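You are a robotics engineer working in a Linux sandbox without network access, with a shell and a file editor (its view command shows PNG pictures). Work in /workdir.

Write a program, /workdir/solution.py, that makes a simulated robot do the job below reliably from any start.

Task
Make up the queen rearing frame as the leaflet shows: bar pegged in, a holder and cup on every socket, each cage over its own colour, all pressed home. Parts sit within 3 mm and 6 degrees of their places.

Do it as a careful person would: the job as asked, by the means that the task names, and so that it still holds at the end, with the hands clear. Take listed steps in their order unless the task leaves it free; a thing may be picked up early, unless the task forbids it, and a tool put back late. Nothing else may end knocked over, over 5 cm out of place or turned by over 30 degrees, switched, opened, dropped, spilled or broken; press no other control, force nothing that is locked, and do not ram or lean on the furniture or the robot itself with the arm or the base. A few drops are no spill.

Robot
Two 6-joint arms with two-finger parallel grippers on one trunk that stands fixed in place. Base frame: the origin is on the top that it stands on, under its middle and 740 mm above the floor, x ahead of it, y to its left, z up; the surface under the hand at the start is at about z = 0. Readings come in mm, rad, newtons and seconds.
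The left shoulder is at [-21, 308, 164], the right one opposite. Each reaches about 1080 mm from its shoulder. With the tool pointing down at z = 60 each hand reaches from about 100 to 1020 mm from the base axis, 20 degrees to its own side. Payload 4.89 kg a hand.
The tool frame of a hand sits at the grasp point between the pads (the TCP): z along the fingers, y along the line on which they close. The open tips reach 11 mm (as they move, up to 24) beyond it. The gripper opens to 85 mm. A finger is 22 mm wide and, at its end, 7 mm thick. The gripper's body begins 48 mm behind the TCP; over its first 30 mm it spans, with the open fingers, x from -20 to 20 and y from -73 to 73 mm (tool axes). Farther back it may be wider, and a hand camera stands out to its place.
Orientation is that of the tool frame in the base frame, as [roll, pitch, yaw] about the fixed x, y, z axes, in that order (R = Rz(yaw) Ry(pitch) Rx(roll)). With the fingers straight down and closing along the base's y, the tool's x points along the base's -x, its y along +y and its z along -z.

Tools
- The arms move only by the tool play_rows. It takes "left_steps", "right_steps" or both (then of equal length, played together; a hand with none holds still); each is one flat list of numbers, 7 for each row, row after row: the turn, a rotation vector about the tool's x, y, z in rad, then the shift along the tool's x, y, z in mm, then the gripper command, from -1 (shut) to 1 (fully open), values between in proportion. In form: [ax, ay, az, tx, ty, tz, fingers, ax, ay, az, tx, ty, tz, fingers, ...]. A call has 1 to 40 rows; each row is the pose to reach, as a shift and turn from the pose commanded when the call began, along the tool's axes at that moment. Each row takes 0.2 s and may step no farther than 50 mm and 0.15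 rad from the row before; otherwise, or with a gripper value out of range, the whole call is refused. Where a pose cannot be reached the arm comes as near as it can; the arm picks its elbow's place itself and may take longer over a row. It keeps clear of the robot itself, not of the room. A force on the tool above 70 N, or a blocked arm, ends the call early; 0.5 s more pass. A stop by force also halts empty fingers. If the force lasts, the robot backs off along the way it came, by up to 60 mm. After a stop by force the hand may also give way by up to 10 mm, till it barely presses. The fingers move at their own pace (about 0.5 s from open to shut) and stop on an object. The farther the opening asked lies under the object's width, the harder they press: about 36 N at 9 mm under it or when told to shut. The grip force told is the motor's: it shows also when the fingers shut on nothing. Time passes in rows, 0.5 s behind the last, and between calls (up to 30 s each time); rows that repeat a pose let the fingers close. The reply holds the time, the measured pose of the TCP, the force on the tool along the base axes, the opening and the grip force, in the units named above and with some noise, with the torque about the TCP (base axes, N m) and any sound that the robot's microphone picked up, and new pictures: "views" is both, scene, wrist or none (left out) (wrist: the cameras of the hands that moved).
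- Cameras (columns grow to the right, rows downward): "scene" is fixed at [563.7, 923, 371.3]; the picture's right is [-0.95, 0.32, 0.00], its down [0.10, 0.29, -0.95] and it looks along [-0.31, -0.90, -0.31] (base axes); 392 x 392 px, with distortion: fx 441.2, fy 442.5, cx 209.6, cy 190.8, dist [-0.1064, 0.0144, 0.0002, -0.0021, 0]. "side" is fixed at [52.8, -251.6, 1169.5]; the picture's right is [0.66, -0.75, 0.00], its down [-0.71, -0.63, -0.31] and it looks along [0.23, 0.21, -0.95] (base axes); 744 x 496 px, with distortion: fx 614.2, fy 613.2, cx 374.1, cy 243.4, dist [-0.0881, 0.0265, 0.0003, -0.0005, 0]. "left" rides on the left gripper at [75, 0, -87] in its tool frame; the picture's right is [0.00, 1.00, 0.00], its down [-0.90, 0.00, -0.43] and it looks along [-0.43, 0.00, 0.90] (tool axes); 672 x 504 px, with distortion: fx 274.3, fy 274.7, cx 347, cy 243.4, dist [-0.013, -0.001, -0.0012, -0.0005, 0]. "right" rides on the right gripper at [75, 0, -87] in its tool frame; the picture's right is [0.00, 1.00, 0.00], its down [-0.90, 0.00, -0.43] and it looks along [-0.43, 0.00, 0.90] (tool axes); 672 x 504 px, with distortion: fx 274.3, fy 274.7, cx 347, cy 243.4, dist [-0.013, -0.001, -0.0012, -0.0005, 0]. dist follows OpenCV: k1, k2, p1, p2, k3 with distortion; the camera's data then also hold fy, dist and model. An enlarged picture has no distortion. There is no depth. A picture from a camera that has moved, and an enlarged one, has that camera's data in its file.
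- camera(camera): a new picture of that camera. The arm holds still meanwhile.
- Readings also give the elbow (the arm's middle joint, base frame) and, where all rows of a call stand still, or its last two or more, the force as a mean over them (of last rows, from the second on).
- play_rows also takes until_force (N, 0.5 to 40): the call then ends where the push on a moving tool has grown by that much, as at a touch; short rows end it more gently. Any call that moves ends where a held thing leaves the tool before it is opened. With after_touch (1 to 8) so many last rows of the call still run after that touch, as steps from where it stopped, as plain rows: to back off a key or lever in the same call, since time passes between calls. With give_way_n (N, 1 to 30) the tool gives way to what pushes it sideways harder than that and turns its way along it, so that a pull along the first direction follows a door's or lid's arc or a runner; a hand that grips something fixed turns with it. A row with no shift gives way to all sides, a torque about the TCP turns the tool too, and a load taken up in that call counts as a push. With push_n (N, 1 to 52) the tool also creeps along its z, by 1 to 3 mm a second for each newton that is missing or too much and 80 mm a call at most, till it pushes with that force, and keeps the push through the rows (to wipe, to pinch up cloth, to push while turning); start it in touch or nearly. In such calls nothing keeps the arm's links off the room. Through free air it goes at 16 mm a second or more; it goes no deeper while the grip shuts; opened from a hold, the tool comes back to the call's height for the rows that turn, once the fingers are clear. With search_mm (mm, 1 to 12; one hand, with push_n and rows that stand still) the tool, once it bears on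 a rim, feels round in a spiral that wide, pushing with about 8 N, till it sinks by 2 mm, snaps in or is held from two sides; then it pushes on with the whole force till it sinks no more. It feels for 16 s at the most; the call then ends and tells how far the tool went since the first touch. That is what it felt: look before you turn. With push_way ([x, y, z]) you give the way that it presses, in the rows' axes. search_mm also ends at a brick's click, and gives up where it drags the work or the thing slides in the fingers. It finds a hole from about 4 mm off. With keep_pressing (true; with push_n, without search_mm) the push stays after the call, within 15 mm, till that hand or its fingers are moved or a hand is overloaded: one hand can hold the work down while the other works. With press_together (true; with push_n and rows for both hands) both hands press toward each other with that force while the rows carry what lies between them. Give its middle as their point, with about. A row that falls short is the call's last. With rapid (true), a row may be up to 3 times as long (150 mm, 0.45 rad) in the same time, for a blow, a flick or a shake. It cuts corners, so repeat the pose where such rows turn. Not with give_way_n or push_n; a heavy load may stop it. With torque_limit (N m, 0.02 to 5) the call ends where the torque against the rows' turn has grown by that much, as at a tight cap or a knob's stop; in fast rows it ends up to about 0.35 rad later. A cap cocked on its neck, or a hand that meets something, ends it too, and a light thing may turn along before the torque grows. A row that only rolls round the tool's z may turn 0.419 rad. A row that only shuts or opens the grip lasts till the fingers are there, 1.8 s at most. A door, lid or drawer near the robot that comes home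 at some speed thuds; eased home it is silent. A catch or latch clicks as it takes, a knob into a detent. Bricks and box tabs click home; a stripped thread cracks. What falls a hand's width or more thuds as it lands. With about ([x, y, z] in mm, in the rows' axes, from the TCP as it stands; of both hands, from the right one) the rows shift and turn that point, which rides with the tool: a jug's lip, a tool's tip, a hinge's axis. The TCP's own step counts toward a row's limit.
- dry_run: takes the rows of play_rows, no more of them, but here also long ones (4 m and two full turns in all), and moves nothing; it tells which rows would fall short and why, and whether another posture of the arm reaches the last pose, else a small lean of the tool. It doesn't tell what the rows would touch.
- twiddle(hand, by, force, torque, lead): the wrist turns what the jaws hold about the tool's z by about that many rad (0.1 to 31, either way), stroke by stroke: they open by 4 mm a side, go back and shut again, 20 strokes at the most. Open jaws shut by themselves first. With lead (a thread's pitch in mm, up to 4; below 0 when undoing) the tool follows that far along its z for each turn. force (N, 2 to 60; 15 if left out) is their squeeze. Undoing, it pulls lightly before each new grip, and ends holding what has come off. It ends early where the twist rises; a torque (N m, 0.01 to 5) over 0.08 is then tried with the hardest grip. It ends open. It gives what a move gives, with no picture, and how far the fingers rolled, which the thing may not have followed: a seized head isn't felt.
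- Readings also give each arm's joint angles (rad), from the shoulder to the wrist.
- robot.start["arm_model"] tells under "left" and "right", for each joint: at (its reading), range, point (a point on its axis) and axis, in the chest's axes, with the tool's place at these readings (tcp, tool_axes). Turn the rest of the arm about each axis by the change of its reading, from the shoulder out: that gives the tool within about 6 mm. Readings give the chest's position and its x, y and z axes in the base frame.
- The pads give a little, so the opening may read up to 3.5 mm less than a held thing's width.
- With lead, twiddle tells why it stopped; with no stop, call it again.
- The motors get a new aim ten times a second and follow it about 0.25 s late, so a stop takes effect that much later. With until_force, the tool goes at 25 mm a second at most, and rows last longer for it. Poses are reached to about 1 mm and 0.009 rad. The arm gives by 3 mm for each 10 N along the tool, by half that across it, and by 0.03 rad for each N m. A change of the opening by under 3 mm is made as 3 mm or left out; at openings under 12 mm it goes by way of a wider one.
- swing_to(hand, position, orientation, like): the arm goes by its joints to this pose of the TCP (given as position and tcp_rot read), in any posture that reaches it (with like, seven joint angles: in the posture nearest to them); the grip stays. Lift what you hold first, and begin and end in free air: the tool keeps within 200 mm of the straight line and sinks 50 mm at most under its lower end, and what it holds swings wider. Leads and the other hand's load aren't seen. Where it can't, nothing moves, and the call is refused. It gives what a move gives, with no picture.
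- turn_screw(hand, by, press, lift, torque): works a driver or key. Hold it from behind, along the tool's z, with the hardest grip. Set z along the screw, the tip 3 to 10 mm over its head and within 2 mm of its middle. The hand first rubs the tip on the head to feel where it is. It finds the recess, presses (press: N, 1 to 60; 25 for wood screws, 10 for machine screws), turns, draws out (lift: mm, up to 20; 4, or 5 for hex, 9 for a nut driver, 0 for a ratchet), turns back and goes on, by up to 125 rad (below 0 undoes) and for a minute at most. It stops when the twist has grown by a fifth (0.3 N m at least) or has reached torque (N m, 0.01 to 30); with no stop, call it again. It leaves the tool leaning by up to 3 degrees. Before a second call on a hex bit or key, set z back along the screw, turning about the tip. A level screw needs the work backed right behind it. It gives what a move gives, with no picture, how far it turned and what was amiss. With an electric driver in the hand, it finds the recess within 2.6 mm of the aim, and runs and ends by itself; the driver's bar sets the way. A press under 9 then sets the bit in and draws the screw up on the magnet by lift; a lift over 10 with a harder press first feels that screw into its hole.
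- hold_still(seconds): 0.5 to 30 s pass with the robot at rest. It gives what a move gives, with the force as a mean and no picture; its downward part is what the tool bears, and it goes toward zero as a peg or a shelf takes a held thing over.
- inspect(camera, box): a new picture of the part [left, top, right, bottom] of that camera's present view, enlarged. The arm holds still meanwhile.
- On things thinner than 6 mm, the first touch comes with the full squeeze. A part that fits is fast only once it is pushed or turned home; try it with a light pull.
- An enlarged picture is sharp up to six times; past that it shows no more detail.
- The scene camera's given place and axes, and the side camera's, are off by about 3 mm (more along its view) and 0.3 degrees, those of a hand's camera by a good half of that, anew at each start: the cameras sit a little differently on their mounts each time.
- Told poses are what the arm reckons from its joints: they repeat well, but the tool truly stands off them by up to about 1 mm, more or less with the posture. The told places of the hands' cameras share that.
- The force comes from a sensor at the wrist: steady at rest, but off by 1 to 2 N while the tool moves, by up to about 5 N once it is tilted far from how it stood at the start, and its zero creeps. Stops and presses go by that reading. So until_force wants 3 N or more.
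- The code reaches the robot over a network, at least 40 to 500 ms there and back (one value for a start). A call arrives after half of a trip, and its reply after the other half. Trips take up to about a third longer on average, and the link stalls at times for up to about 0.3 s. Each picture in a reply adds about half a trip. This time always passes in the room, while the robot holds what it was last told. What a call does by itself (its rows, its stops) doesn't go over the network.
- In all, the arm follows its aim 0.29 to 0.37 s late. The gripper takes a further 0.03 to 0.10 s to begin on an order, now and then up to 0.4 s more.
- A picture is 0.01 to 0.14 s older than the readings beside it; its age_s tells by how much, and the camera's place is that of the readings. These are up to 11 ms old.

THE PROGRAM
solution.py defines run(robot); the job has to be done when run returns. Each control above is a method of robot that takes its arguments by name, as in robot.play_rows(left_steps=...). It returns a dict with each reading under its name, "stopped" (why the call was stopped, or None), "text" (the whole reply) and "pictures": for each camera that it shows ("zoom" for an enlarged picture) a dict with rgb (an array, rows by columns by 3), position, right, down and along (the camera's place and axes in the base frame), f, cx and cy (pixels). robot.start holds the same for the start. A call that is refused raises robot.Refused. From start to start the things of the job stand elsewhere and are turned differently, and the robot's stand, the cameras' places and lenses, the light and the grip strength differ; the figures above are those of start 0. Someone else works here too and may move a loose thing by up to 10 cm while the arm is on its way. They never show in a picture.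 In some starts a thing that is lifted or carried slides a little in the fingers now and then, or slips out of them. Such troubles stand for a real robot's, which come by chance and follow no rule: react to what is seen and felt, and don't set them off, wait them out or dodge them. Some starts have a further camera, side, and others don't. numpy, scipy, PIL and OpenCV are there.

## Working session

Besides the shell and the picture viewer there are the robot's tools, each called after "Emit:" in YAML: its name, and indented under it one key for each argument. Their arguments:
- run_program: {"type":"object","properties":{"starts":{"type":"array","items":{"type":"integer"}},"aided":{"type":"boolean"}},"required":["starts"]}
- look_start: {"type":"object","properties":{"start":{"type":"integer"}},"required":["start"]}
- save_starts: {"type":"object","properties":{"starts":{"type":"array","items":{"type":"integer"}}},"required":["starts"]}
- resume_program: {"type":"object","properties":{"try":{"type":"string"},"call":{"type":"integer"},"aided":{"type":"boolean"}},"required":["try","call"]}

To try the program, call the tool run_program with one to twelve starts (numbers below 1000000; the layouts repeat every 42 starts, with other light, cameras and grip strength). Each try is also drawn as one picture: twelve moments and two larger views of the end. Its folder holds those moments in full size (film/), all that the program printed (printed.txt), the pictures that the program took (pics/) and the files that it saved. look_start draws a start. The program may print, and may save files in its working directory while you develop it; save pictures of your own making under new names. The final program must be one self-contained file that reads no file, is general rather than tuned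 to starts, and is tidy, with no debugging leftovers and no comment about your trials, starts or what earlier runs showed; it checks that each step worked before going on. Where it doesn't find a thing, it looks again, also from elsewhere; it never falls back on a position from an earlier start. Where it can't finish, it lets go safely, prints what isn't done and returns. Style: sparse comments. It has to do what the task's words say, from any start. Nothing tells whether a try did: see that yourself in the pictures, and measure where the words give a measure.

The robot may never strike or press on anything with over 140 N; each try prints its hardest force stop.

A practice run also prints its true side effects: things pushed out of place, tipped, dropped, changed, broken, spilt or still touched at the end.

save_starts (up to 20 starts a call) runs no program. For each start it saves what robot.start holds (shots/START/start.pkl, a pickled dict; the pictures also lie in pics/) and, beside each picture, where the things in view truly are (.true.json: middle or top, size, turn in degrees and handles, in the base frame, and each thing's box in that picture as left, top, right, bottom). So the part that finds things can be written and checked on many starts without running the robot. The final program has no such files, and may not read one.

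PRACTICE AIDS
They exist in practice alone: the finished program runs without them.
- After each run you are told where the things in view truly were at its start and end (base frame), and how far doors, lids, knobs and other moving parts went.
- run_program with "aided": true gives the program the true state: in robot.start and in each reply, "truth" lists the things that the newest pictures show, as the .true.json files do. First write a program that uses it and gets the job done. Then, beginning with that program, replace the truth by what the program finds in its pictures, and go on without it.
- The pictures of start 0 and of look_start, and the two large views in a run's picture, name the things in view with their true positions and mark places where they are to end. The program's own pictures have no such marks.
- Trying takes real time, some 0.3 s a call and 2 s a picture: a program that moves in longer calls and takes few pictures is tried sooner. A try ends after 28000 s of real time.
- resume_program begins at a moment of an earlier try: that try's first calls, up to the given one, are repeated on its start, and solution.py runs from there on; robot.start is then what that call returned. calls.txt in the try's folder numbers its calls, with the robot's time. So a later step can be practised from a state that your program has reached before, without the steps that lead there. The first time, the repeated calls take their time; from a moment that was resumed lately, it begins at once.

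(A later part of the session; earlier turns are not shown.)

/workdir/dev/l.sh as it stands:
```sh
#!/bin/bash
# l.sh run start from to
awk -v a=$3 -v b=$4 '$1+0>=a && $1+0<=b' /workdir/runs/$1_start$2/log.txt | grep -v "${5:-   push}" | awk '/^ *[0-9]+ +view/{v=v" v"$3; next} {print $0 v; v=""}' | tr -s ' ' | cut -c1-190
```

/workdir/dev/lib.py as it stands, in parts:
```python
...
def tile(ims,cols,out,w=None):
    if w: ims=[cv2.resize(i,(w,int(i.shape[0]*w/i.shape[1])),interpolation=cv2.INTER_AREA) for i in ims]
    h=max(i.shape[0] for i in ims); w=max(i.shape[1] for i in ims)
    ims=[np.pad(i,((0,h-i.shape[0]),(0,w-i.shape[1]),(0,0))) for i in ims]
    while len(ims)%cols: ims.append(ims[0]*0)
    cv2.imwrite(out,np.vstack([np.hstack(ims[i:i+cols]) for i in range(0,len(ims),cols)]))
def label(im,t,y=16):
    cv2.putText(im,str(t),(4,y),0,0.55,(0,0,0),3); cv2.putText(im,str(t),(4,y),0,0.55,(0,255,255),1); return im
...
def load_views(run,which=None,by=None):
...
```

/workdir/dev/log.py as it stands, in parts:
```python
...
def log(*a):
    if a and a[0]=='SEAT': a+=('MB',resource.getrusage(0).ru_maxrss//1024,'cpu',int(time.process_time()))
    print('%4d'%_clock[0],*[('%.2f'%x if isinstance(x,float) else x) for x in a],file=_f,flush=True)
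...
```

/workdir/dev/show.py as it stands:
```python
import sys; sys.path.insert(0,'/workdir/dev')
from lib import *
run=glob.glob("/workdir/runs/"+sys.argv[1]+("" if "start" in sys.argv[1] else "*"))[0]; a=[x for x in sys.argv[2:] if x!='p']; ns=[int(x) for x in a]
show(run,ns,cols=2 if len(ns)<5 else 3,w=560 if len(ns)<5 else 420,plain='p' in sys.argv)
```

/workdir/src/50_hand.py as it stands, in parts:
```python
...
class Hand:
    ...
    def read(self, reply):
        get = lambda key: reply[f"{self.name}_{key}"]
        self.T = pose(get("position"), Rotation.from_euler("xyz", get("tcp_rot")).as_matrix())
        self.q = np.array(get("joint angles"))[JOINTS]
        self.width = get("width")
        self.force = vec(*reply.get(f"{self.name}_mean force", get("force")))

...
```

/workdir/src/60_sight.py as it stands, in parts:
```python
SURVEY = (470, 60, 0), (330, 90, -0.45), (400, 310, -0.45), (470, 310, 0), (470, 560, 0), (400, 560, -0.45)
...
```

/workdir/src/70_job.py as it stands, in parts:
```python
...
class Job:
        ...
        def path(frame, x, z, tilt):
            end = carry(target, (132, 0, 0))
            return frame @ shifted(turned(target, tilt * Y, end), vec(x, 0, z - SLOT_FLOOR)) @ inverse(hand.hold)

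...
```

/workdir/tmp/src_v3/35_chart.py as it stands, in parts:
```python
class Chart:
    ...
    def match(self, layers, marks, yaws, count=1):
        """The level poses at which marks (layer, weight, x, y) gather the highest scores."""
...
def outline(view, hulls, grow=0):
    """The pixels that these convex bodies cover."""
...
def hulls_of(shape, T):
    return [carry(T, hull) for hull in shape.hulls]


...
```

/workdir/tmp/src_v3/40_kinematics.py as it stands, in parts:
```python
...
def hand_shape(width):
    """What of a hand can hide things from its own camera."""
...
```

Emit:
run_program:
  starts: [5,9,10,15,16,18,19,22,24,31]

```text
start 5: the program ran to its end; ended at 2284 s after 1335 calls; force stops 0; side effects: none; picture: runs/031_start5/film.png
truly, at the start (base frame, mm): rearing frame middle [374.0, 2.0, 41.0], turned -150.0 degrees; cell bar middle [462.0, 345.0, 19.0], turned -91.0 degrees; locking peg middle [405.0, 407.0, 15.0], turned -6.0 degrees; locking peg middle [340.0, 490.0, 15.0], turned 42.0 degrees; cell cup middle [401.0, -242.0, 17.0], turned -135.0 degrees; cell cup middle [389.0, -403.0, 17.0], turned 172.0 degrees; cell cup middle [393.0, -372.0, 17.0], turned 54.0 degrees; cell cup middle [342.0, -259.0, 17.0], turned -25.0 degrees; cell cup middle [340.0, -201.0, 17.0], turned -90.0 degrees; cup holder middle [207.0, 348.0, 8.0], turned 75.0 degrees; queen cage middle [527.0, -386.0, 20.0], turned -14.0 degrees; cup holder middle [213.0, 458.0, 11.0], turned 166.0 degrees; queen cage middle [385.0, -312.0, 20.0], turned -175.0 degrees; cup holder middle [243.0, 153.0, 8.0], turned -133.0 degrees; queen cage middle [400.0, -174.0, 20.0], turned -152.0 degrees; cup holder middle [234.0, 345.0, 16.0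], turned -58.0 degrees
truly, at the end (base frame, mm): rearing frame middle [374.0, -1.0, 41.0], turned -150.0 degrees; cell bar middle [374.0, -1.0, 61.0], turned -150.0 degrees; locking peg middle [264.0, -54.0, 66.0], turned -150.0 degrees; locking peg middle [476.0, 66.0, 66.0], turned -150.0 degrees; cell cup middle [335.0, -23.0, 88.0], turned -68.0 degrees; cell cup middle [450.0, 42.0, 88.0], turned 155.0 degrees; cell cup middle [412.0, 21.0, 88.0], turned 90.0 degrees; cell cup middle [374.0, -1.0, 88.0], turned 5.0 degrees; cell cup middle [298.0, -44.0, 88.0], turned -47.0 degrees; cup holder middle [373.0, -1.0, 76.0], turned 161.0 degrees; queen cage middle [450.0, 43.0, 99.0], turned 72.0 degrees; cup holder middle [412.0, 21.0, 76.0], turned -50.0 degrees; queen cage middle [412.0, 21.0, 99.0], turned -64.0 degrees; cup holder middle [297.0, -44.0, 76.0], turned 60.0 degrees; queen cage middle [374.0, -1.0, 99.0], turned 24.0 degrees; cup holder middle [450.0, 43.0, 76.0], turned 123.0 degrees
the peg at the blue end: the peg is not where it was; looking again
the peg at the blue end: the peg is not where it was; looking again
the holder on red: the holder is not where it was; looking again
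the holder on white: the holder is not where it was; looking again
The frame is made up.

start 9: the program ran to its end; ended at 2750 s after 1469 calls; force stops 0; side effects: none; picture: runs/031_start9/film.png
truly, at the start (base frame, mm): rearing frame middle [336.0, 10.0, 41.0], turned -17.0 degrees; cell bar middle [465.0, 335.0, 19.0], turned -90.0 degrees; locking peg middle [338.0, 439.0, 15.0], turned 119.0 degrees; locking peg middle [431.0, 276.0, 15.0], turned 175.0 degrees; cell cup middle [500.0, -381.0, 17.0], turned 109.0 degrees; cell cup middle [405.0, -238.0, 17.0], turned -145.0 degrees; cell cup middle [490.0, -461.0, 9.0], turned 13.0 degrees; cell cup middle [327.0, -127.0, 9.0], turned 94.0 degrees; cell cup middle [466.0, -259.0, 17.0], turned -46.0 degrees; cup holder middle [179.0, 371.0, 8.0], turned -73.0 degrees; queen cage middle [355.0, -266.0, 20.0], turned -56.0 degrees; cup holder middle [251.0, 408.0, 16.0], turned 14.0 degrees; queen cage middle [511.0, -338.0, 19.0], turned -57.0 degrees; cup holder middle [221.0, 259.0, 11.0], turned 163.0 degrees; queen cage middle [460.0, -152.0, 19.0], turned -172.0 degrees; cup holder middle [150.0, 254.0, 8.0], turned -152.0 degrees
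truly, at the end (base frame, mm): rearing frame middle [337.0, 12.0, 41.0], turned -18.0 degrees; cell bar middle [338.0, 13.0, 61.0], turned -18.0 degrees; locking peg middle [451.0, -32.0, 66.0], turned -18.0 degrees; locking peg middle [220.0, 43.0, 66.0], turned -18.0 degrees; cell cup middle [295.0, 27.0, 88.0], turned -48.0 degrees; cell cup middle [379.0, 0.0, 88.0], turned -64.0 degrees; cell cup middle [254.0, 40.0, 88.0], turned 22.0 degrees; cell cup middle [421.0, -14.0, 88.0], turned 165.0 degrees; cell cup middle [337.0, 13.0, 88.0], turned 127.0 degrees; cup holder middle [338.0, 13.0, 76.0], turned 69.0 degrees; queen cage middle [254.0, 40.0, 99.0], turned 38.0 degrees; cup holder middle [296.0, 26.0, 76.0], turned 69.0 degrees; queen cage middle [296.0, 26.0, 99.0], turned -90.0 degrees; cup holder middle [254.0, 40.0, 76.0], turned -92.0 degrees; queen cage middle [338.0, 13.0, 99.0], turned -76.0 degrees; cup holder middle [379.0, -1.0, 76.0], turned 32.0 degrees
The frame is made up.

start 10: the program ran to its end; ended at 2673 s after 1230 calls; force stops 0; side effects: none; picture: runs/031_start10/film.png
truly, at the start (base frame, mm): rearing frame middle [328.0, 158.0, 41.0], turned 178.0 degrees; cell bar middle [527.0, 525.0, 19.0], turned 106.0 degrees; locking peg middle [368.0, 556.0, 15.0], turned 170.0 degrees; locking peg middle [427.0, 368.0, 15.0], turned 39.0 degrees; cell cup middle [308.0, -3.0, 6.0], turned -1.0 degrees; cell cup middle [364.0, -183.0, 17.0], turned -78.0 degrees; cell cup middle [387.0, -221.0, 17.0], turned 43.0 degrees; cell cup middle [321.0, -311.0, 17.0], turned 124.0 degrees; cell cup middle [493.0, -323.0, 9.0], turned -32.0 degrees; cup holder middle [246.0, 569.0, 16.0], turned 83.0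 degrees; queen cage middle [428.0, -297.0, 20.0], turned 160.0 degrees; cup holder middle [283.0, 457.0, 16.0], turned -162.0 degrees; queen cage middle [517.0, -223.0, 20.0], turned 117.0 degrees; cup holder middle [194.0, 319.0, 8.0], turned 167.0 degrees; queen cage middle [356.0, -85.0, 20.0], turned 88.0 degrees; cup holder middle [249.0, 359.0, 16.0], turned 7.0 degrees
truly, at the end (base frame, mm): rearing frame middle [327.0, 155.0, 41.0], turned 178.0 degrees; cell bar middle [327.0, 156.0, 61.0], turned 178.0 degrees; locking peg middle [206.0, 167.0, 66.0], turned 178.0 degrees; locking peg middle [449.0, 158.0, 66.0], turned 178.0 degrees; cell cup middle [415.0, 153.0, 88.0], turned 95.0 degrees; cell cup middle [240.0, 158.0, 88.0], turned 26.0 degrees; cell cup middle [283.0, 157.0, 88.0], turned 121.0 degrees; cell cup middle [327.0, 155.0, 88.0], turned -9.0 degrees; cell cup middle [371.0, 154.0, 88.0], turned 138.0 degrees; cup holder middle [327.0, 156.0, 76.0], turned 20.0 degrees; queen cage middle [415.0, 153.0, 99.0], turned -81.0 degrees; cup holder middle [283.0, 157.0, 76.0], turned 7.0 degrees; queen cage middle [371.0, 154.0, 99.0], turned -104.0 degrees; cup holder middle [239.0, 159.0, 76.0], turned 73.0 degrees; queen cage middle [327.0, 156.0, 99.0], turned -90.0 degrees; cup holder middle [415.0, 153.0, 76.0], turned 118.0 degrees
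the holder on green: the holder is not where it was; looking again
the cup on white: the cup is not in the fingers; looking again
The frame is made up.

start 15: the program ran to its end; ended at 2144 s after 1234 calls; force stops 0; side effects: none; picture: runs/031_start15/film.png
truly, at the start (base frame, mm): rearing frame middle [300.0, -67.0, 41.0], turned -39.0 degrees; cell bar middle [518.0, 324.0, 19.0], turned -72.0 degrees; locking peg middle [291.0, 398.0, 9.0], turned 2.0 degrees; locking peg middle [392.0, 236.0, 15.0], turned 1.0 degrees; cell cup middle [310.0, -457.0, 17.0], turned -118.0 degrees; cell cup middle [476.0, -481.0, 17.0], turned 105.0 degrees; cell cup middle [454.0, -393.0, 17.0], turned 168.0 degrees; cell cup middle [510.0, -505.0, 17.0], turned 152.0 degrees; cell cup middle [408.0, -370.0, 17.0], turned -44.0 degrees; cup holder middle [256.0, 257.0, 16.0], turned -123.0 degrees; queen cage middle [339.0, -525.0, 17.0], turned -3.0 degrees; cup holder middle [108.0, 282.0, 8.0], turned -122.0 degrees; queen cage middle [498.0, -398.0, 20.0], turned 92.0 degrees; cup holder middle [150.0, 143.0, 8.0], turned -167.0 degrees; queen cage middle [497.0, -40.0, 12.0], turned 81.0 degrees; cup holder middle [206.0, 157.0, 8.0], turned -65.0 degrees
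truly, at the end (base frame, mm): rearing frame middle [302.0, -65.0, 41.0], turned -40.0 degrees; cell bar middle [302.0, -65.0, 61.0], turned -40.0 degrees; locking peg middle [390.0, -149.0, 66.0], turned -40.0 degrees; locking peg middle [204.0, 8.0, 66.0], turned -40.0 degrees; cell cup middle [302.0, -64.0, 88.0], turned 20.0 degrees; cell cup middle [269.0, -36.0, 88.0], turned 73.0 degrees; cell cup middle [336.0, -93.0, 88.0], turned -92.0 degrees; cell cup middle [235.0, -8.0, 88.0], turned -79.0 degrees; cell cup middle [369.0, -122.0, 88.0], turned -120.0 degrees; cup holder middle [268.0, -36.0, 76.0], turned 58.0 degrees; queen cage middle [235.0, -8.0, 99.0], turned 47.0 degrees; cup holder middle [235.0, -8.0, 76.0], turned 3.0 degrees; queen cage middle [268.0, -36.0, 99.0], turned -164.0 degrees; cup holder middle [369.0, -122.0, 76.0], turned 65.0 degrees; queen cage middle [302.0, -65.0, 99.0], turned 34.0 degrees; cup holder middle [302.0, -65.0, 76.0], turned 39.0 degrees
The frame is made up.

start 16: the program ran to its end; ended at 2278 s after 1201 calls; force stops 0; side effects: none; picture: runs/031_start16/film.png
truly, at the start (base frame, mm): rearing frame middle [309.0, 38.0, 41.0], turned 18.0 degrees; cell bar middle [492.0, 432.0, 19.0], turned 83.0 degrees; locking peg middle [315.0, 332.0, 15.0], turned -32.0 degrees; locking peg middle [382.0, 446.0, 15.0], turned 47.0 degrees; cell cup middle [331.0, -151.0, 17.0], turned -173.0 degrees; cell cup middle [352.0, -211.0, 17.0], turned -65.0 degrees; cell cup middle [480.0, -231.0, 17.0], turned -50.0 degrees; cell cup middle [494.0, -403.0, 17.0], turned 149.0 degrees; cell cup middle [426.0, -298.0, 17.0], turned 115.0 degrees; cup holder middle [220.0, 427.0, 8.0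], turned -164.0 degrees; queen cage middle [361.0, -261.0, 20.0], turned 152.0 degrees; cup holder middle [168.0, 357.0, 8.0], turned -36.0 degrees; queen cage middle [410.0, -409.0, 19.0], turned -171.0 degrees; cup holder middle [221.0, 280.0, 11.0], turned 171.0 degrees; queen cage middle [337.0, -104.0, 16.0], turned -14.0 degrees; cup holder middle [247.0, 233.0, 16.0], turned 97.0 degrees
truly, at the end (base frame, mm): rearing frame middle [311.0, 41.0, 41.0], turned 18.0 degrees; cell bar middle [310.0, 41.0, 61.0], turned 18.0 degrees; locking peg middle [428.0, 72.0, 66.0], turned 18.0 degrees; locking peg middle [196.0, -4.0, 66.0], turned 18.0 degrees; cell cup middle [394.0, 68.0, 88.0], turned -149.0 degrees; cell cup middle [351.0, 54.0, 88.0], turned -52.0 degrees; cell cup middle [310.0, 41.0, 88.0], turned -15.0 degrees; cell cup middle [226.0, 13.0, 88.0], turned -82.0 degrees; cell cup middle [268.0, 27.0, 88.0], turned -15.0 degrees; cup holder middle [226.0, 13.0, 76.0], turned 16.0 degrees; queen cage middle [226.0, 14.0, 99.0], turned -100.0 degrees; cup holder middle [268.0, 27.0, 76.0], turned 54.0 degrees; queen cage middle [268.0, 27.0, 99.0], turned -92.0 degrees; cup holder middle [352.0, 54.0, 76.0], turned 90.0 degrees; queen cage middle [310.0, 41.0, 99.0], turned -82.0 degrees; cup holder middle [394.0, 68.0, 76.0], turned 113.0 degrees
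The frame is made up.

start 18: the program ran to its end; ended at 2458 s after 1306 calls; force stops 0; side effects: none; picture: runs/031_start18/film.png
truly, at the start (base frame, mm): rearing frame middle [370.0, 130.0, 41.0], turned -90.0 degrees; cell bar middle [521.0, 508.0, 19.0], turned -91.0 degrees; locking peg middle [416.0, 445.0, 15.0], turned -70.0 degrees; locking peg middle [480.0, 353.0, 15.0], turned 92.0 degrees; cell cup middle [479.0, -182.0, 17.0], turned 22.0 degrees; cell cup middle [471.0, -124.0, 17.0], turned 137.0 degrees; cell cup middle [467.0, -96.0, 17.0], turned 168.0 degrees; cell cup middle [488.0, -255.0, 17.0], turned 68.0 degrees; cell cup middle [505.0, -306.0, 17.0], turned -164.0 degrees; cup holder middle [174.0, 466.0, 8.0], turned 14.0 degrees; queen cage middle [397.0, -212.0, 20.0], turned 24.0 degrees; cup holder middle [192.0, 548.0, 8.0], turned 158.0 degrees; queen cage middle [389.0, -324.0, 18.0], turned -161.0 degrees; cup holder middle [180.0, 326.0, 8.0], turned 45.0 degrees; queen cage middle [491.0, 69.0, 12.0], turned -25.0 degrees; cup holder middle [260.0, 264.0, 8.0], turned -48.0 degrees
truly, at the end (base frame, mm): rearing frame middle [373.0, 128.0, 41.0], turned -90.0 degrees; cell bar middle [373.0, 128.0, 61.0], turned -90.0 degrees; locking peg middle [366.0, 250.0, 66.0], turned -90.0 degrees; locking peg middle [365.0, 6.0, 66.0], turned -90.0 degrees; cell cup middle [373.0, 127.0, 88.0], turned -175.0 degrees; cell cup middle [373.0, 84.0, 88.0], turned -145.0 degrees; cell cup middle [373.0, 40.0, 88.0], turned -144.0 degrees; cell cup middle [373.0, 171.0, 88.0], turned -72.0 degrees; cell cup middle [373.0, 215.0, 88.0], turned 17.0 degrees; cup holder middle [373.0, 216.0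, 76.0], turned 80.0 degrees; queen cage middle [373.0, 216.0, 99.0], turned -3.0 degrees; cup holder middle [373.0, 40.0, 76.0], turned 29.0 degrees; queen cage middle [373.0, 172.0, 99.0], turned 52.0 degrees; cup holder middle [373.0, 172.0, 76.0], turned 55.0 degrees; queen cage middle [373.0, 128.0, 99.0], turned 35.0 degrees; cup holder middle [373.0, 84.0, 76.0], turned -167.0 degrees
the holder on green: the holder is not in the fingers; looking again
the holder on red: the holder is not in the fingers; looking again
the holder on yellow: the holder is not in the fingers; looking again
The frame is made up.

start 19: the program ran to its end; ended at 2292 s after 1254 calls; force stops 0; side effects: none; picture: runs/031_start19/film.png
truly, at the start (base frame, mm): rearing frame middle [371.0, 33.0, 41.0], turned -88.0 degrees; cell bar middle [464.0, 385.0, 19.0], turned -102.0 degrees; locking peg middle [343.0, 419.0, 15.0], turned 48.0 degrees; locking peg middle [270.0, 494.0, 9.0], turned -37.0 degrees; cell cup middle [369.0, -355.0, 17.0], turned -116.0 degrees; cell cup middle [440.0, -283.0, 17.0], turned 77.0 degrees; cell cup middle [415.0, -317.0, 17.0], turned -169.0 degrees; cell cup middle [313.0, -402.0, 17.0], turned 89.0 degrees; cell cup middle [378.0, -264.0, 17.0], turned 61.0 degrees; cup holder middle [168.0, 373.0, 8.0], turned 8.0 degrees; queen cage middle [500.0, -396.0, 20.0], turned -86.0 degrees; cup holder middle [290.0, 385.0, 19.0], turned -90.0 degrees; queen cage middle [382.0, -300.0, 20.0], turned -86.0 degrees; cup holder middle [219.0, 154.0, 8.0], turned 42.0 degrees; queen cage middle [487.0, 46.0, 12.0], turned 71.0 degrees; cup holder middle [265.0, 244.0, 16.0], turned -25.0 degrees
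truly, at the end (base frame, mm): rearing frame middle [377.0, 34.0, 41.0], turned -86.0 degrees; cell bar middle [377.0, 34.0, 61.0], turned -86.0 degrees; locking peg middle [361.0, 156.0, 66.0], turned -86.0 degrees; locking peg middle [377.0, -89.0, 66.0], turned -86.0 degrees; cell cup middle [374.0, 78.0, 88.0], turned -83.0 degrees; cell cup middle [380.0, -9.0, 88.0], turned 16.0 degrees; cell cup middle [377.0, 34.0, 88.0], turned 157.0 degrees; cell cup middle [371.0, 122.0, 88.0], turned 157.0 degrees; cell cup middle [383.0, -54.0, 88.0], turned 95.0 degrees; cup holder middle [371.0, 122.0, 76.0], turned 103.0 degrees; queen cage middle [371.0, 122.0, 99.0], turned -23.0 degrees; cup holder middle [383.0, -53.0, 76.0], turned -146.0 degrees; queen cage middle [374.0, 78.0, 99.0], turned 2.0 degrees; cup holder middle [380.0, -10.0, 76.0], turned 34.0 degrees; queen cage middle [377.0, 34.0, 99.0], turned 124.0 degrees; cup holder middle [374.0, 78.0, 76.0], turned 88.0 degrees
The frame is made up.

start 22: the program ran to its end; ended at 2067 s after 1143 calls; force stops 0; side effects: none; picture: runs/031_start22/film.png
truly, at the start (base frame, mm): rearing frame middle [347.0, -87.0, 41.0], turned -178.0 degrees; cell bar middle [480.0, 154.0, 19.0], turned -89.0 degrees; locking peg middle [536.0, 245.0, 7.0], turned -168.0 degrees; locking peg middle [415.0, 234.0, 15.0], turned -33.0 degrees; cell cup middle [477.0, -362.0, 17.0], turned 158.0 degrees; cell cup middle [398.0, -456.0, 17.0], turned -129.0 degrees; cell cup middle [385.0, -522.0, 9.0], turned 175.0 degrees; cell cup middle [469.0, -332.0, 17.0], turned -48.0 degrees; cell cup middle [433.0, -302.0, 17.0], turned 35.0 degrees; cup holder middle [257.0, 313.0, 16.0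], turned -42.0 degrees; queen cage middle [383.0, -404.0, 20.0], turned -151.0 degrees; cup holder middle [85.0, 295.0, 8.0], turned 86.0 degrees; queen cage middle [527.0, -420.0, 19.0], turned 64.0 degrees; cup holder middle [118.0, 80.0, 8.0], turned 160.0 degrees; queen cage middle [445.0, -205.0, 16.0], turned 25.0 degrees; cup holder middle [165.0, 93.0, 8.0], turned 127.0 degrees
truly, at the end (base frame, mm): rearing frame middle [345.0, -90.0, 41.0], turned -179.0 degrees; cell bar middle [345.0, -90.0, 61.0], turned -179.0 degrees; locking peg middle [223.0, -85.0, 66.0], turned -179.0 degrees; locking peg middle [468.0, -80.0, 66.0], turned -179.0 degrees; cell cup middle [344.0, -90.0, 88.0], turned 144.0 degrees; cell cup middle [388.0, -90.0, 88.0], turned 55.0 degrees; cell cup middle [432.0, -88.0, 88.0], turned -170.0 degrees; cell cup middle [301.0, -90.0, 88.0], turned -20.0 degrees; cell cup middle [257.0, -91.0, 88.0], turned -118.0 degrees; cup holder middle [433.0, -88.0, 76.0], turned 71.0 degrees; queen cage middle [433.0, -88.0, 99.0], turned -93.0 degrees; cup holder middle [345.0, -90.0, 76.0], turned 65.0 degrees; queen cage middle [389.0, -89.0, 99.0], turned 5.0 degrees; cup holder middle [257.0, -91.0, 76.0], turned 46.0 degrees; queen cage middle [345.0, -90.0, 99.0], turned -69.0 degrees; cup holder middle [301.0, -91.0, 76.0], turned 46.0 degrees
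The frame is made up.

start 24: the program ran to its end; ended at 2497 s after 1214 calls; force stops 0; side effects: none; picture: runs/031_start24/film.png
truly, at the start (base frame, mm): rearing frame middle [376.0, -79.0, 41.0], turned -90.0 degrees; cell bar middle [487.0, 239.0, 19.0], turned 80.0 degrees; locking peg middle [331.0, 292.0, 15.0], turned -3.0 degrees; locking peg middle [331.0, 168.0, 15.0], turned -166.0 degrees; cell cup middle [303.0, -449.0, 17.0], turned -178.0 degrees; cell cup middle [324.0, -519.0, 17.0], turned -36.0 degrees; cell cup middle [508.0, -500.0, 17.0], turned 100.0 degrees; cell cup middle [341.0, -380.0, 17.0], turned -129.0 degrees; cell cup middle [320.0, -424.0, 17.0], turned 92.0 degrees; cup holder middle [99.0, 269.0, 8.0], turned 105.0 degrees; queen cage middle [469.0, -506.0, 20.0], turned 110.0 degrees; cup holder middle [251.0, 309.0, 16.0], turned 36.0 degrees; queen cage middle [437.0, -459.0, 20.0], turned 140.0 degrees; cup holder middle [258.0, 245.0, 16.0], turned 163.0 degrees; queen cage middle [481.0, -246.0, 20.0], turned 108.0 degrees; cup holder middle [242.0, 170.0, 16.0], turned -25.0 degrees
truly, at the end (base frame, mm): rearing frame middle [379.0, -81.0, 41.0], turned -90.0 degrees; cell bar middle [379.0, -81.0, 61.0], turned -90.0 degrees; locking peg middle [372.0, -203.0, 66.0], turned -90.0 degrees; locking peg middle [371.0, 41.0, 66.0], turned -90.0 degrees; cell cup middle [379.0, -82.0, 88.0], turned -89.0 degrees; cell cup middle [378.0, 6.0, 88.0], turned -115.0 degrees; cell cup middle [379.0, -38.0, 88.0], turned 56.0 degrees; cell cup middle [380.0, -169.0, 88.0], turned -147.0 degrees; cell cup middle [379.0, -126.0, 88.0], turned 111.0 degrees; cup holder middle [379.0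, -125.0, 76.0], turned 61.0 degrees; queen cage middle [378.0, 7.0, 99.0], turned 71.0 degrees; cup holder middle [378.0, 7.0, 76.0], turned 89.0 degrees; queen cage middle [379.0, -37.0, 99.0], turned 3.0 degrees; cup holder middle [379.0, -169.0, 76.0], turned 71.0 degrees; queen cage middle [379.0, -81.0, 99.0], turned -95.0 degrees; cup holder middle [379.0, -37.0, 76.0], turned -118.0 degrees
the peg at the blue end: the left arm did not arrive: it fell short; looking again
the holder on yellow: the holder is not in the fingers; looking again
the cage on red: the red cage is not where it was; looking again
the cage on red: the red cage has moved in the fingers; looking again
The frame is made up.

start 31: the program ran to its end; ended at 2220 s after 1255 calls; force stops 0; side effects: none; picture: runs/031_start31/film.png
truly, at the start (base frame, mm): rearing frame middle [353.0, 23.0, 41.0], turned 44.0 degrees; cell bar middle [468.0, 349.0, 19.0], turned -171.0 degrees; locking peg middle [350.0, 472.0, 12.0], turned 125.0 degrees; locking peg middle [438.0, 290.0, 15.0], turned -107.0 degrees; cell cup middle [339.0, -362.0, 17.0], turned -152.0 degrees; cell cup middle [311.0, -151.0, 17.0], turned -7.0 degrees; cell cup middle [309.0, -407.0, 17.0], turned -85.0 degrees; cell cup middle [413.0, -447.0, 9.0], turned -33.0 degrees; cell cup middle [416.0, -324.0, 17.0], turned 92.0 degrees; cup holder middle [261.0, 415.0, 16.0], turned -48.0 degrees; queen cage middle [467.0, -271.0, 20.0], turned -44.0 degrees; cup holder middle [244.0, 352.0, 16.0], turned -8.0 degrees; queen cage middle [389.0, -377.0, 20.0], turned 140.0 degrees; cup holder middle [116.0, 263.0, 8.0], turned 106.0 degrees; queen cage middle [372.0, -183.0, 20.0], turned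 -129.0 degrees; cup holder middle [278.0, 267.0, 16.0], turned 35.0 degrees
truly, at the end (base frame, mm): rearing frame middle [352.0, 25.0, 41.0], turned 44.0 degrees; cell bar middle [352.0, 24.0, 61.0], turned 44.0 degrees; locking peg middle [445.0, 104.0, 66.0], turned -121.0 degrees; locking peg middle [270.0, -65.0, 66.0], turned 44.0 degrees; cell cup middle [352.0, 24.0, 88.0], turned -101.0 degrees; cell cup middle [415.0, 85.0, 88.0], turned 70.0 degrees; cell cup middle [320.0, -7.0, 88.0], turned -23.0 degrees; cell cup middle [289.0, -37.0, 88.0], turned 2.0 degrees; cell cup middle [383.0, 54.0, 88.0], turned -127.0 degrees; cup holder middle [383.0, 54.0, 76.0], turned 86.0 degrees; queen cage middle [288.0, -37.0, 99.0], turned -19.0 degrees; cup holder middle [320.0, -7.0, 76.0], turned 64.0 degrees; queen cage middle [320.0, -6.0, 99.0], turned -54.0 degrees; cup holder middle [415.0, 85.0, 76.0], turned 43.0 degrees; queen cage middle [352.0, 24.0, 99.0], turned -42.0 degrees; cup holder middle [288.0, -37.0, 76.0], turned 75.0 degrees
The frame is made up.
```

```bash
cd /workdir; cat > dev/sum.py <<'E'
import re,glob,sys,collections
import numpy as np
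P=collections.defaultdict(list)
for f in sorted(glob.glob('runs/'+sys.argv[1]+'*/log.txt')):
    L=open(f).read().split('\n'); n=f.split('/')[1][9:]; out=[]
    for l in L:
        t=l[:4].strip(); l=re.sub(r'\s+',' ',l[5:]).strip()
        if m:=re.match(r'TAP (\S+) (\S+)',l):
            P['tap'].append(float(m[1]))
            if abs(float(m[1]))>1.3 or float(m[2])<1.5: out.append(f'{t}:{l}')
        elif m:=re.match(r'PRESS (\w+) (\S+) (\S+)( snap)?',l):
            P[m[1]].append(float(m[2]))
            if abs(float(m[2]))>1.3 or (m[1] in('holder','cage') and not m[4]) or (m[1]=='cup' and m[4]): out.append(f'{t}:{l}')
        elif re.match(r'HEARD|SETBACK|RECOVERY|SURVEY|stopped|Traceback|staging to|no look|gone',l): out.append(f'{t}:{l[:48]}'.replace('SETBACK the','!').replace('stopped: stopped in row','stop'))
        elif (m:=re.match(r'peg short (\S+) (\S+)',l)) and float(m[1])>3: out.append(f'{t}:{l}')
        elif l.startswith('cpu'): out.append(l)
    print(n,' | '.join(out))
for k,v in P.items(): print(k,len(v),np.percentile(v,[0,10,50,90,100]).round(1))
E
python3 dev/sum.py 031
```

```text
10 70:no look at [209.6 160.7 60. ] | 72:no look at [209.6 160.7 60. ] | 515:peg short 35.27 0 | 826:! holder is not where it was | 1093:staging to [259.4 32.2 27.7] [ 0.2 -0.4 -0.9] | 1263:staging to [485.3 332.6 35.4] [-0. -0. -1.] | 1597:PRESS cup -1.40 49.60 | 1847:staging to [299.2 25.9 26.2] [-0.7 0.2 -0.7] | 1854:! cup is not in the fingers | 2041:stop 10 (right hand): the for | 2057:stop 7 (right hand): the forc | cpu 270.14 MB 265
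15 483:staging to [450.4 295.5 35.8] [ 0.5 -0.2 -0.9] | 581:peg short 3.32 0 | 807:staging to [391.2 145.7 33.9] [ 0. -0. -1.] | 939:staging to [395.9 146.2 36.1] [-0.3 -0. -1. ] | 1068:staging to [399.5 141.3 35.9] [ 0. -0. -1.] | 1796:stop 11 (right hand): the for | 1944:staging to [ 465.8 -369.6 38.6] [ 0.2 0.2 -1. ] | cpu 197.42 MB 269
16 515:staging to [494. 285.2 34. ] [ 0. -0. -1.] | 759:staging to [454.4 226.4 33.9] [ 0. -0. -1.] | 1003:staging to [462.9 249.5 36.7] [-0.5 -0.2 -0.9] | 1148:staging to [484.8 304.1 36.6] [-0. 0. -1.] | cpu 229.32 MB 268
18 700:staging to [479.1 373.1 36.1] [-0.2 0.2 -1. ] | 787:! holder is not in the fingers | 906:staging to [481.8 369.8 36.7] [-0.3 0.4 -0.9] | 995:! holder is not in the fingers | 1115:staging to [484.5 373.4 36.1] [-0. -0. -1.] | 1118:! holder is not in the fingers | 1237:staging to [481.5 531.7 35.7] [-0.3 -0.4 -0.9] | 2006:staging to [470.5 362.3 33.4] [ 0. -0. -1.] | cpu 302.71 MB 265
19 148:no look at [ 7.1 518.9 14. ] | 538:peg short 41.39 0 | 572:peg short 6.52 -1.50 | 897:staging to [457.4 251.3 36.1] [-0.1 0.2 -1. ] | 1057:staging to [486.7 292.6 34.2] [-0.6 -0.3 -0.7] | 1714:staging to [252.3 40.6 26.4] [-0. -0. -1.] | 1965:staging to [ 465.7 -256.6 34.4] [ 0. -0. -1.] | cpu 218.14 MB 269
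22 470:staging to [488. 274.6 36.1] [-0.2 0.1 -1. ] | 933:staging to [434.4 197.4 36.1] [-0.3 -0.1 -1. ] | 1665:stop 11 (right hand): the for | cpu 222.52 MB 266
24 655:! left arm did not arrive: it fell sho | 1001:staging to [431.2 189.3 33.9] [ 0. -0. -1.] | 1004:! holder is not in the fingers | 1139:staging to [455.9 230.2 35.5] [-0.2 -0.1 -1. ] | 1932:! red cage is not where it was | 1981:! red cage has moved in the fingers | 2176:staging to [ 483.2 -403.6 34.4] [ 0. -0. -1.] | cpu 223.24 MB 263
31 751:staging to [456.8 248.2 35.5] [-0.2 -0.1 -1. ] | 894:staging to [485.1 292.2 34.9] [-0.6 -0.3 -0.7] | 1030:staging to [461. 249.9 38.1] [-0.2 -0.1 -1. ] | 1499:staging to [477.2 334.1 35.8] [ 0.1 0.5 -0.9] | 1663:staging to [415.1 -94.5 28.2] [-0.4 -0.3 -0.9] | cpu 218.61 MB 271
5 477:! peg is not where it was | 492:! peg is not where it was | 544:peg short 36.37 0 | 703:staging to [458.9 253.9 33.3] [ 0. -0. -1.] | 824:! holder is not where it was | 883:staging to [480.3 293.4 36.7] [-0.4 -0.2 -0.9] | 1051:staging to [490.9 299. 35.7] [-0.4 -0.2 -0.9] | 1179:! holder is not where it was | 1224:staging to [484.7 295.7 34.9] [-0.6 -0.3 -0.7] | 1401:PRESS cup -1.40 50.40 | 1473:PRESS cup -1.70 50.90 | 1544:PRESS cup -1.40 50.20 | 1617:PRESS cup -1.80 49.60 | 1709:PRESS cup -1.70 49.80 | 1982:staging to [ 466. -310.7 33.4] [ 0. -0. -1.] | cpu 298.55 MB 266
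9 770:staging to [485.1 291.6 34.9] [-0.6 -0.3 -0.7] | 929:staging to [476.9 287.3 36.1] [-0.2 -0.1 -1. ] | 1089:staging to [413.3 149.9 27.7] [-0.5 -0.1 -0.9] | 1616:staging to [454.3 235.8 35.8] [ 0.2 0.5 -0.9] | 1805:staging to [ 283.6 -105.2 26.4] [ 0. 0. -1.] | 1962:staging to [ 283.6 -105.2 25.4] [ 0. 0. -1.] | 2110:staging to [390. 137.2 25.4] [-0. -0. -1.] | 2257:no look at [121.6 359.8 14. ] | 2295:staging to [374.8 133.3 30.6] [-0.2 0.2 -1. ] | 2542:staging to [ 468.8 -314.6 34.4] [ 0. -0. -1.] | cpu 311.04 MB 271
bar 10 [-1.1 -0.3  0.1  0.4  0.4]
tap 40 [-1.1 -0.7  0.1  0.5  0.9]
holder 50 [-0.7 -0.5  0.2  0.6  1. ]
cup 50 [-1.8 -1.4 -0.8 -0.5 -0.1]
cage 50 [-0.7 -0.3  0.4  0.8  1.1]
```

```bash
cd /workdir && dev/l.sh 031 10 2015 2100; echo; dev/l.sh 031 15 1775 1830; echo; dev/l.sh 031 22 1645 1700; echo; dev/l.sh 031 5 465 560;  echo; dev/l.sh 031 19 505 600
```

```text
2018 in hand [ 0.1 -0.1 -0.2] -0.00 0.41 v200
2018 wide [ 1.1 -0.1 -1.3] -0.60 0.66
2018 frame [-0.3 0.1 0. ] -0.28 0.74 v201
2024 in hand [-0.3 0. 0.1] -0.10 0.67 v202
2024 frame [0.3 0. 0. ] 0.06 0.75 v203
2030 in hand [ 0.1 -0. -0.5] -0.50 0.68 v204
2030 frame [ 0.1 -0.2 0.2] -0.13 0.73
2041 stopped: stopped in row 10 (right hand): the force on the tool changed by as mu [253.3 159.3 103.9] [-3. 0.2 -0.3]
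2045 plug [-0.7 0.3 14. ] 8.97
2047 in hand [-0.5 -0.3 0.1] -0.20 0.69 v205
2047 frame [ 0. -0.8 0.1] 0.14 0.68
2057 stopped: stopped in row 7 (right hand): the force on the tool changed by as muc [255.8 158.1 112. ] [-1.9 0.4 -0.5]
2063 plug [ 0.6 -0.2 21.6] 9.43
2065 in hand [-0.3 0.2 -0.3] -0.20 0.71 v206
2065 frame [0.2 0.3 0.1] -0.14 0.71
2086 plug [0.7 0.2 1.7] 9.58
2090 rise
2098 frame [-0.4 0.6 -0.3] 0.32 0.73 v207
2098 stands [1.2 1.4 3.3] 2.30 0.68

1779 in hand [ 0.2 -0. 0.1] 0.10 0.77 v202
1779 frame [-0.7 -0.4 -0.2] 0.22 0.78 v203
1787 in hand [0.2 0. 0. ] -0.00 0.75 v204
1787 frame [-0.2 0. -0.2] 0.02 0.76
1796 stopped: stopped in row 11 (right hand): the force on the tool changed by as mu [312.9 -58.5 135.3] [-1.5 1.1 0.3]
1805 plug [ 0.2 -0.3 1.4] 11.30
1813 frame [ 0.3 0.4 -0.4] -0.07 0.80 v205
1813 stands [0.2 0.1 1.8] 0.00 0.75
1829 PRESS cage 0.80 30.30 snap

1665 stopped: stopped in row 11 (right hand): the force on the tool changed by as mu [ 307.8 -102.2 133.7] [ 2.1 -4.1 -1. ]
1675 plug [0.8 0.1 1.6] 10.02
1684 frame [ 0.7 -0.7 -0.1] -0.29 0.74 v189
1684 stands [-0. -0. 2.5] 0.10 0.78
1699 PRESS cage 0.40 17.00 snap

 467 follow [-0.1 0.2 0.1] 0.20 0.66 v94
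 475 grip [ 0.3 -0. -0.3] 14.00 [-1.2 -0.8 -1.3]
 477 SETBACK the peg is not where it was
 487 patch orange [405. 400.] 263 [('cup', 0.32, 0.82), ('peg', 0.4, 0.79)] v95 v96 v97 v98
 487 -> peg [404.9 405.7 16.3] [-0.1 -1. 0.2]
 487 SEAT the peg at the blue end 2 MB 266 cpu 53
 487 direct 1.12
 487 pick peg [404.9 405.7 16.3] [-0.1 -1. 0.2] left tool [ 0. 0. -1.] hold [ 1. 0. -0.3] [-53.7 0. 32.2] open 9.00 short 0
 492 follow [-0.1 4.2 0.1] 1.90 0.45 v99
 492 SETBACK the peg is not where it was
 500 patch orange [405. 400.] 265 [('cup', 0.27, 0.82), ('peg', 0.38, 0.86)] v100 v101 v102 v103
 500 -> peg [405.1 406.8 14.4] [-0.1 -1. 0. ]
 500 SEAT the peg at the blue end 3 MB 266 cpu 55
 500 direct 6.73
 500 pick peg [405.1 406.8 14.4] [-0.1 -1. 0. ] left tool [ 0. -0. -1.] hold [ 1. 0. -0.] [-55.5 0. 23. ] open 9.00 short 0
 505 follow [-0.8 -0.1 0.3] 2.10 0.64 v104
 510 follow [-0. 0.4 0.4] 0.60 0.67 v105
 518 grip [-0.3 -0. -0.7] 14.00 [ 0.2 0.3 -0. ]
 525 in hand [-0.2 -0.4 -0.2] 0.90 0.61 v106
 525 wide [-0.2 -0.4 -0.2] 0.90 0.71
 525 frame [-0.4 -0.3 -0.1] 0.27 0.67 v107
 531 in hand [0.1 0.3 0.1] 0.30 0.72 v108
 531 frame [ 0.1 0.5 -0.2] -0.07 0.84 v109
 544 frame [ 0.3 -0.4 -0.2] 0.05 0.74 v110 v111
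 544 peg short 36.37 0
 546 in hand [-0.1 -0.1 0.2] -0.40 0.62 v112
 546 wide [-0.1 -0.1 0.2] -0.40 0.72
 546 frame [-0.4 -0.2 -0.2] 0.05 0.78 v113

 511 grip [ 0.6 0. -0.9] 14.00 [-0.4 0.5 -1.2]
 518 in hand [-0. -0.1 0.9] 0.80 0.77 v92
 518 frame [ 0.5 0.5 -0.1] 0.30 0.90 v93
 520 in hand [-0.1 0.3 0.2] -0.00 0.62 v94
 520 wide [-0.1 0.3 0.2] -0.00 0.72
 520 frame [-0. -0.5 -0.1] -0.03 0.67 v95
 527 in hand [ 0.1 -0.2 0.1] 0.10 0.81 v96
 527 frame [-0. -0. -0.] 0.04 0.82 v97
 538 frame wide 2.50 0.48 [1.2 2.5 0. ] 0.79 v98 v99
 538 frame [1.2 2.5 0. ] 0.67 0.79
 538 peg short 41.39 0
 542 in hand [0. 0.1 0.2] -0.10 0.63 v100
 542 frame [0.1 0. 0. ] 0.02 0.83 v101
 572 frame [ 0.5 -0.4 -0. ] 0.19 0.60 v102 v103
 572 peg short 6.52 -1.50
 581 frame [ 0.7 -0.2 -0.1] 0.22 0.63 v104 v105
 581 peg short 2.46 -1.50
 589 frame [ 0.6 -0.4 -0.2] 0.33 0.64 v106 v107
 589 peg short 0.96 -1.50
```

```bash
cd /workdir && dev/l.sh 031 19 527 590 zzz | grep push | cut -c1-60 | paste - - - ; dev/l.sh 031 5 531 575 zzz | grep "push\|peg" | paste - - - ; dev/l.sh 031 10 2030 2090 zzz | grep push | paste - - -; python3 dev/show.py 031_start19 96 98 100 102 && cp tmp/a.png tmp/b.png;  python3 dev/show.py 031_start10 200 202 204 205
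```

```text
 533 push 46.20 [0. 0. 0.] 14.00 	 535 push 42.90 [-0.7 -0.1 -0. ] 14.00 	 536 push 40.00 [-3. -0.4 0.3] 14.00 
 545 push 46.20 [0. 0. 0.] 14.00 	 547 push 43.00 [-0.2 -0.2 -0. ] 14.00 	 549 push 39.70 [-1.6 -1.5 -0.2] 14.00 
 550 push 38.90 [-2.1 -1.9 -0.1] 14.00 	 552 push 38.00 [-2.1 -1.6 -0.8] 14.00 	 554 push 36.60 [-1.7 -1.6 -0.8] 14.00 
 555 push 35.60 [-0.7 -1.2 -0.6] 14.00 	 557 push 31.90 [-0.5 -0.1 0.1] 14.00 	 559 push 28.20 [-0.6 -0.6 0.1] 14.00 
 560 push 24.70 [-0.6 -0.2 -0.9] 14.00 	 562 push 21.30 [-0.4 -0.3 -0.1] 14.00 	 564 push 17.70 [-0.4 -0.4 -0.1] 14.00 
 565 push 14.00 [-0.2 -0.1 -0. ] 14.00 	 567 push 10.90 [ 0.1 -0.2 0.2] 14.00 	 569 push 7.90 [-2.1 -0.4 0.9] 14.00 
 570 push 6.90 [-2.8 -0.5 0.8] 14.00 	 576 push 7.80 [-0.6 -3.5 -2.8] 14.00 	 578 push 3.70 [-1.9 -1.8 -0.2] 14.00 
 580 push 2.50 [-2.7 0.6 0.9] 14.00 	 586 push 3.60 [ 0.1 -0.5 -0.1] 14.00 	 587 push 0.80 [-3.2 -1. 0.4] 14.00 
 536 push 45.80 [0. 0. 0.] 14.00 	 538 push 42.40 [0. 0.4 0.5] 14.00 	 539 push 38.90 [-0. 1.2 0.6] 14.00 
 541 push 38.10 [-0.6 1.4 0.1] 14.00 	 542 push 37.00 [-0.5 2.8 -1.6] 14.00 	 544 peg short 36.37 0
 551 push 45.40 [0. 0. 0.] 14.00 	 552 push 42.30 [0. 0.4 0.5] 14.00 	 554 push 38.70 [-0.1 0.8 -0.1] 14.00 
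 555 push 35.20 [-0.4 0.5 1.4] 14.00 	 557 push 31.60 [-0.3 0.1 0.4] 14.00 	 558 push 27.90 [-0.1 0.3 0.5] 14.00 
 560 push 24.80 [-0.1 0.6 0.2] 14.00 	 561 push 21.20 [-0.5 0. 0.5] 14.00 	 563 push 17.70 [-1.2 0.2 0. ] 14.00 
 564 push 14.40 [-0.9 0.2 0.2] 14.00 	 566 push 11.00 [-0.3 0.2 0.2] 14.00 	 567 push 6.90 [0.2 0.2 0.3] 14.00 
 569 push 3.80 [-0.1 -0.1 0.6] 14.00 	 570 push 0.10 [-0.1 0.2 0.1] 14.00 	 570 peg short -0.87 -1.50
2041 push 14.60 [-0.5 -0.4 1.6] 22.40 	2043 push 14.50 [-4. -0.9 9. ] 22.40 	2057 push 22.30 [ 0.3 -0.3 1.6] 22.40 
2059 push 22.20 [-0.4 -1.1 6.2] 22.40 	2061 push 22.10 [-1. -1.6 9.4] 22.40 	2078 push 6.50 [-0.2 0. 0.2] 22.40 
2080 push 3.70 [-0.4 0.1 0.1] 22.40 	2082 push 2.30 [-0.9 -0.4 5.3] 22.40 	2084 push 2.20 [-1.6 -1.1 9.6] 22.40 
```

View /workdir/tmp/b.png

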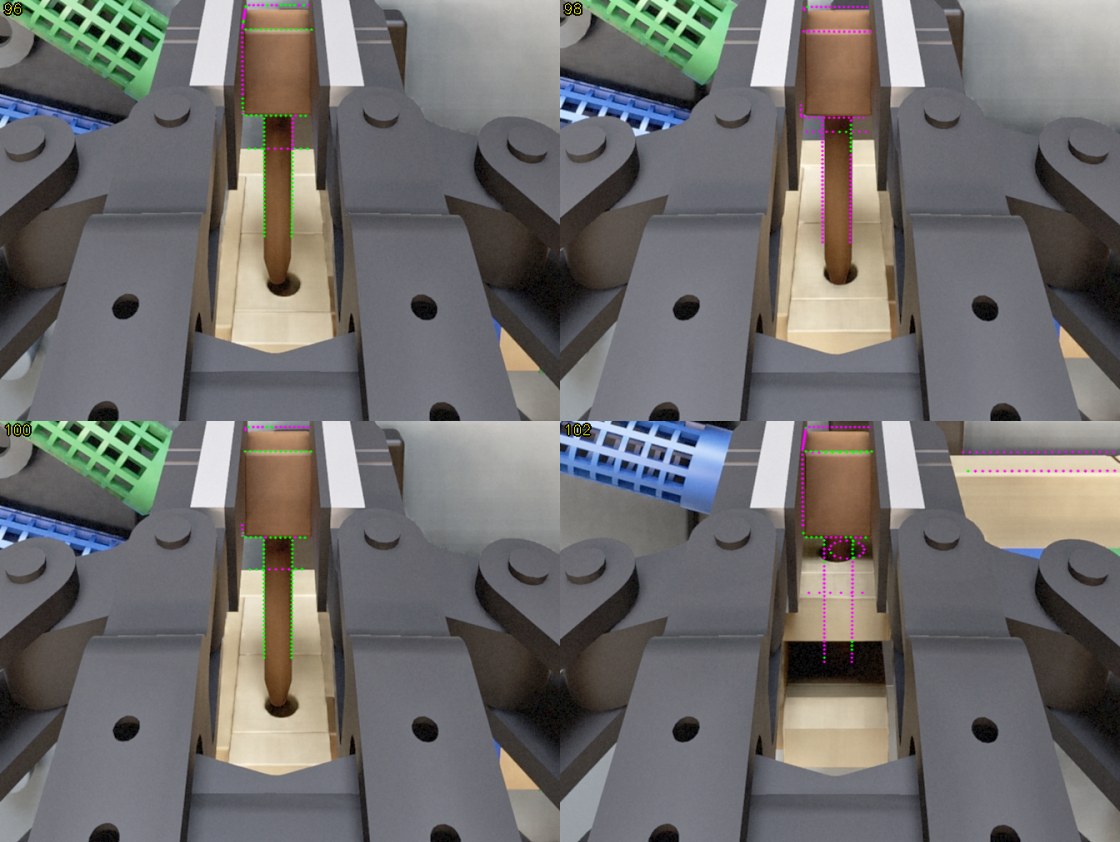

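View /workdir/tmp/a.png

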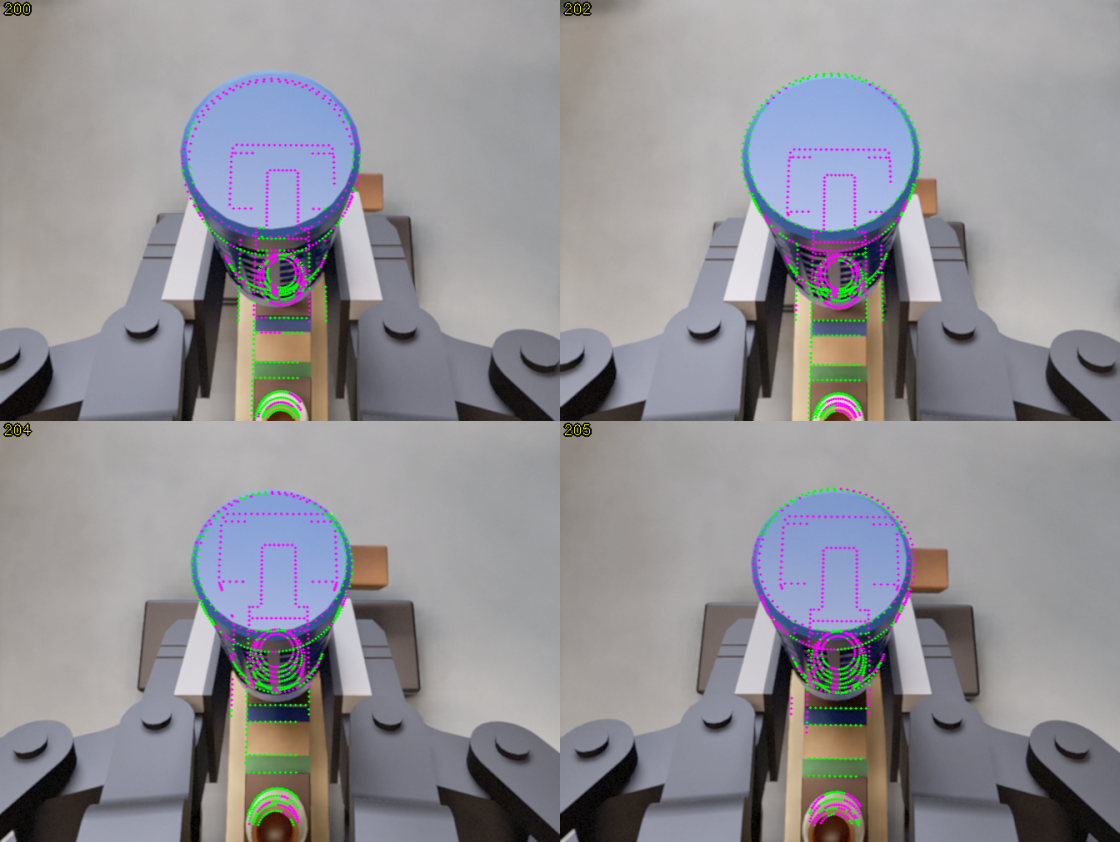

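```bash
cd /workdir && cat > tmp/t42.py <<'E'
import sys; sys.path.insert(0,'/workdir/dev')
from lib import *
ims=[]; want=[0,11.6,14,16,23.5,85]
run='runs/031_start19'; log_=pickle.load(open(run+'/views.pkl','rb'))
for w in want:
    n=[i for i,m in enumerate(log_) if abs(m['w']-w)<0.5 and m['f']<300][1]
    v=load_views(run,[n])[0]
    im=((v.rgb[:,:,::-1]/255.)**0.55*255).astype('u1').copy()
    mask=outline(v,hulls_of(hand_shape(v.meta['w']),v.tool)).astype('u1')
    k=3 if w<30 else 1; x0,y0=(240,250) if w<30 else (0,0)
    im=cv2.resize(im,None,fx=k,fy=k,interpolation=cv2.INTER_CUBIC); mask=cv2.resize(mask,None,fx=k,fy=k,interpolation=cv2.INTER_NEAREST)
    cv2.drawContours(im,cv2.findContours(mask,cv2.RETR_LIST,cv2.CHAIN_APPROX_NONE)[0],-1,(0,255,255),1)
    im=im[y0*k:y0*k+756,x0*k:x0*k+640]
    ims.append(label(im,'%d w%.0f'%(n,w)))
tile(ims,3,'tmp/a.png',430)
E
python3 tmp/t42.py
```

```text
(no output)
```

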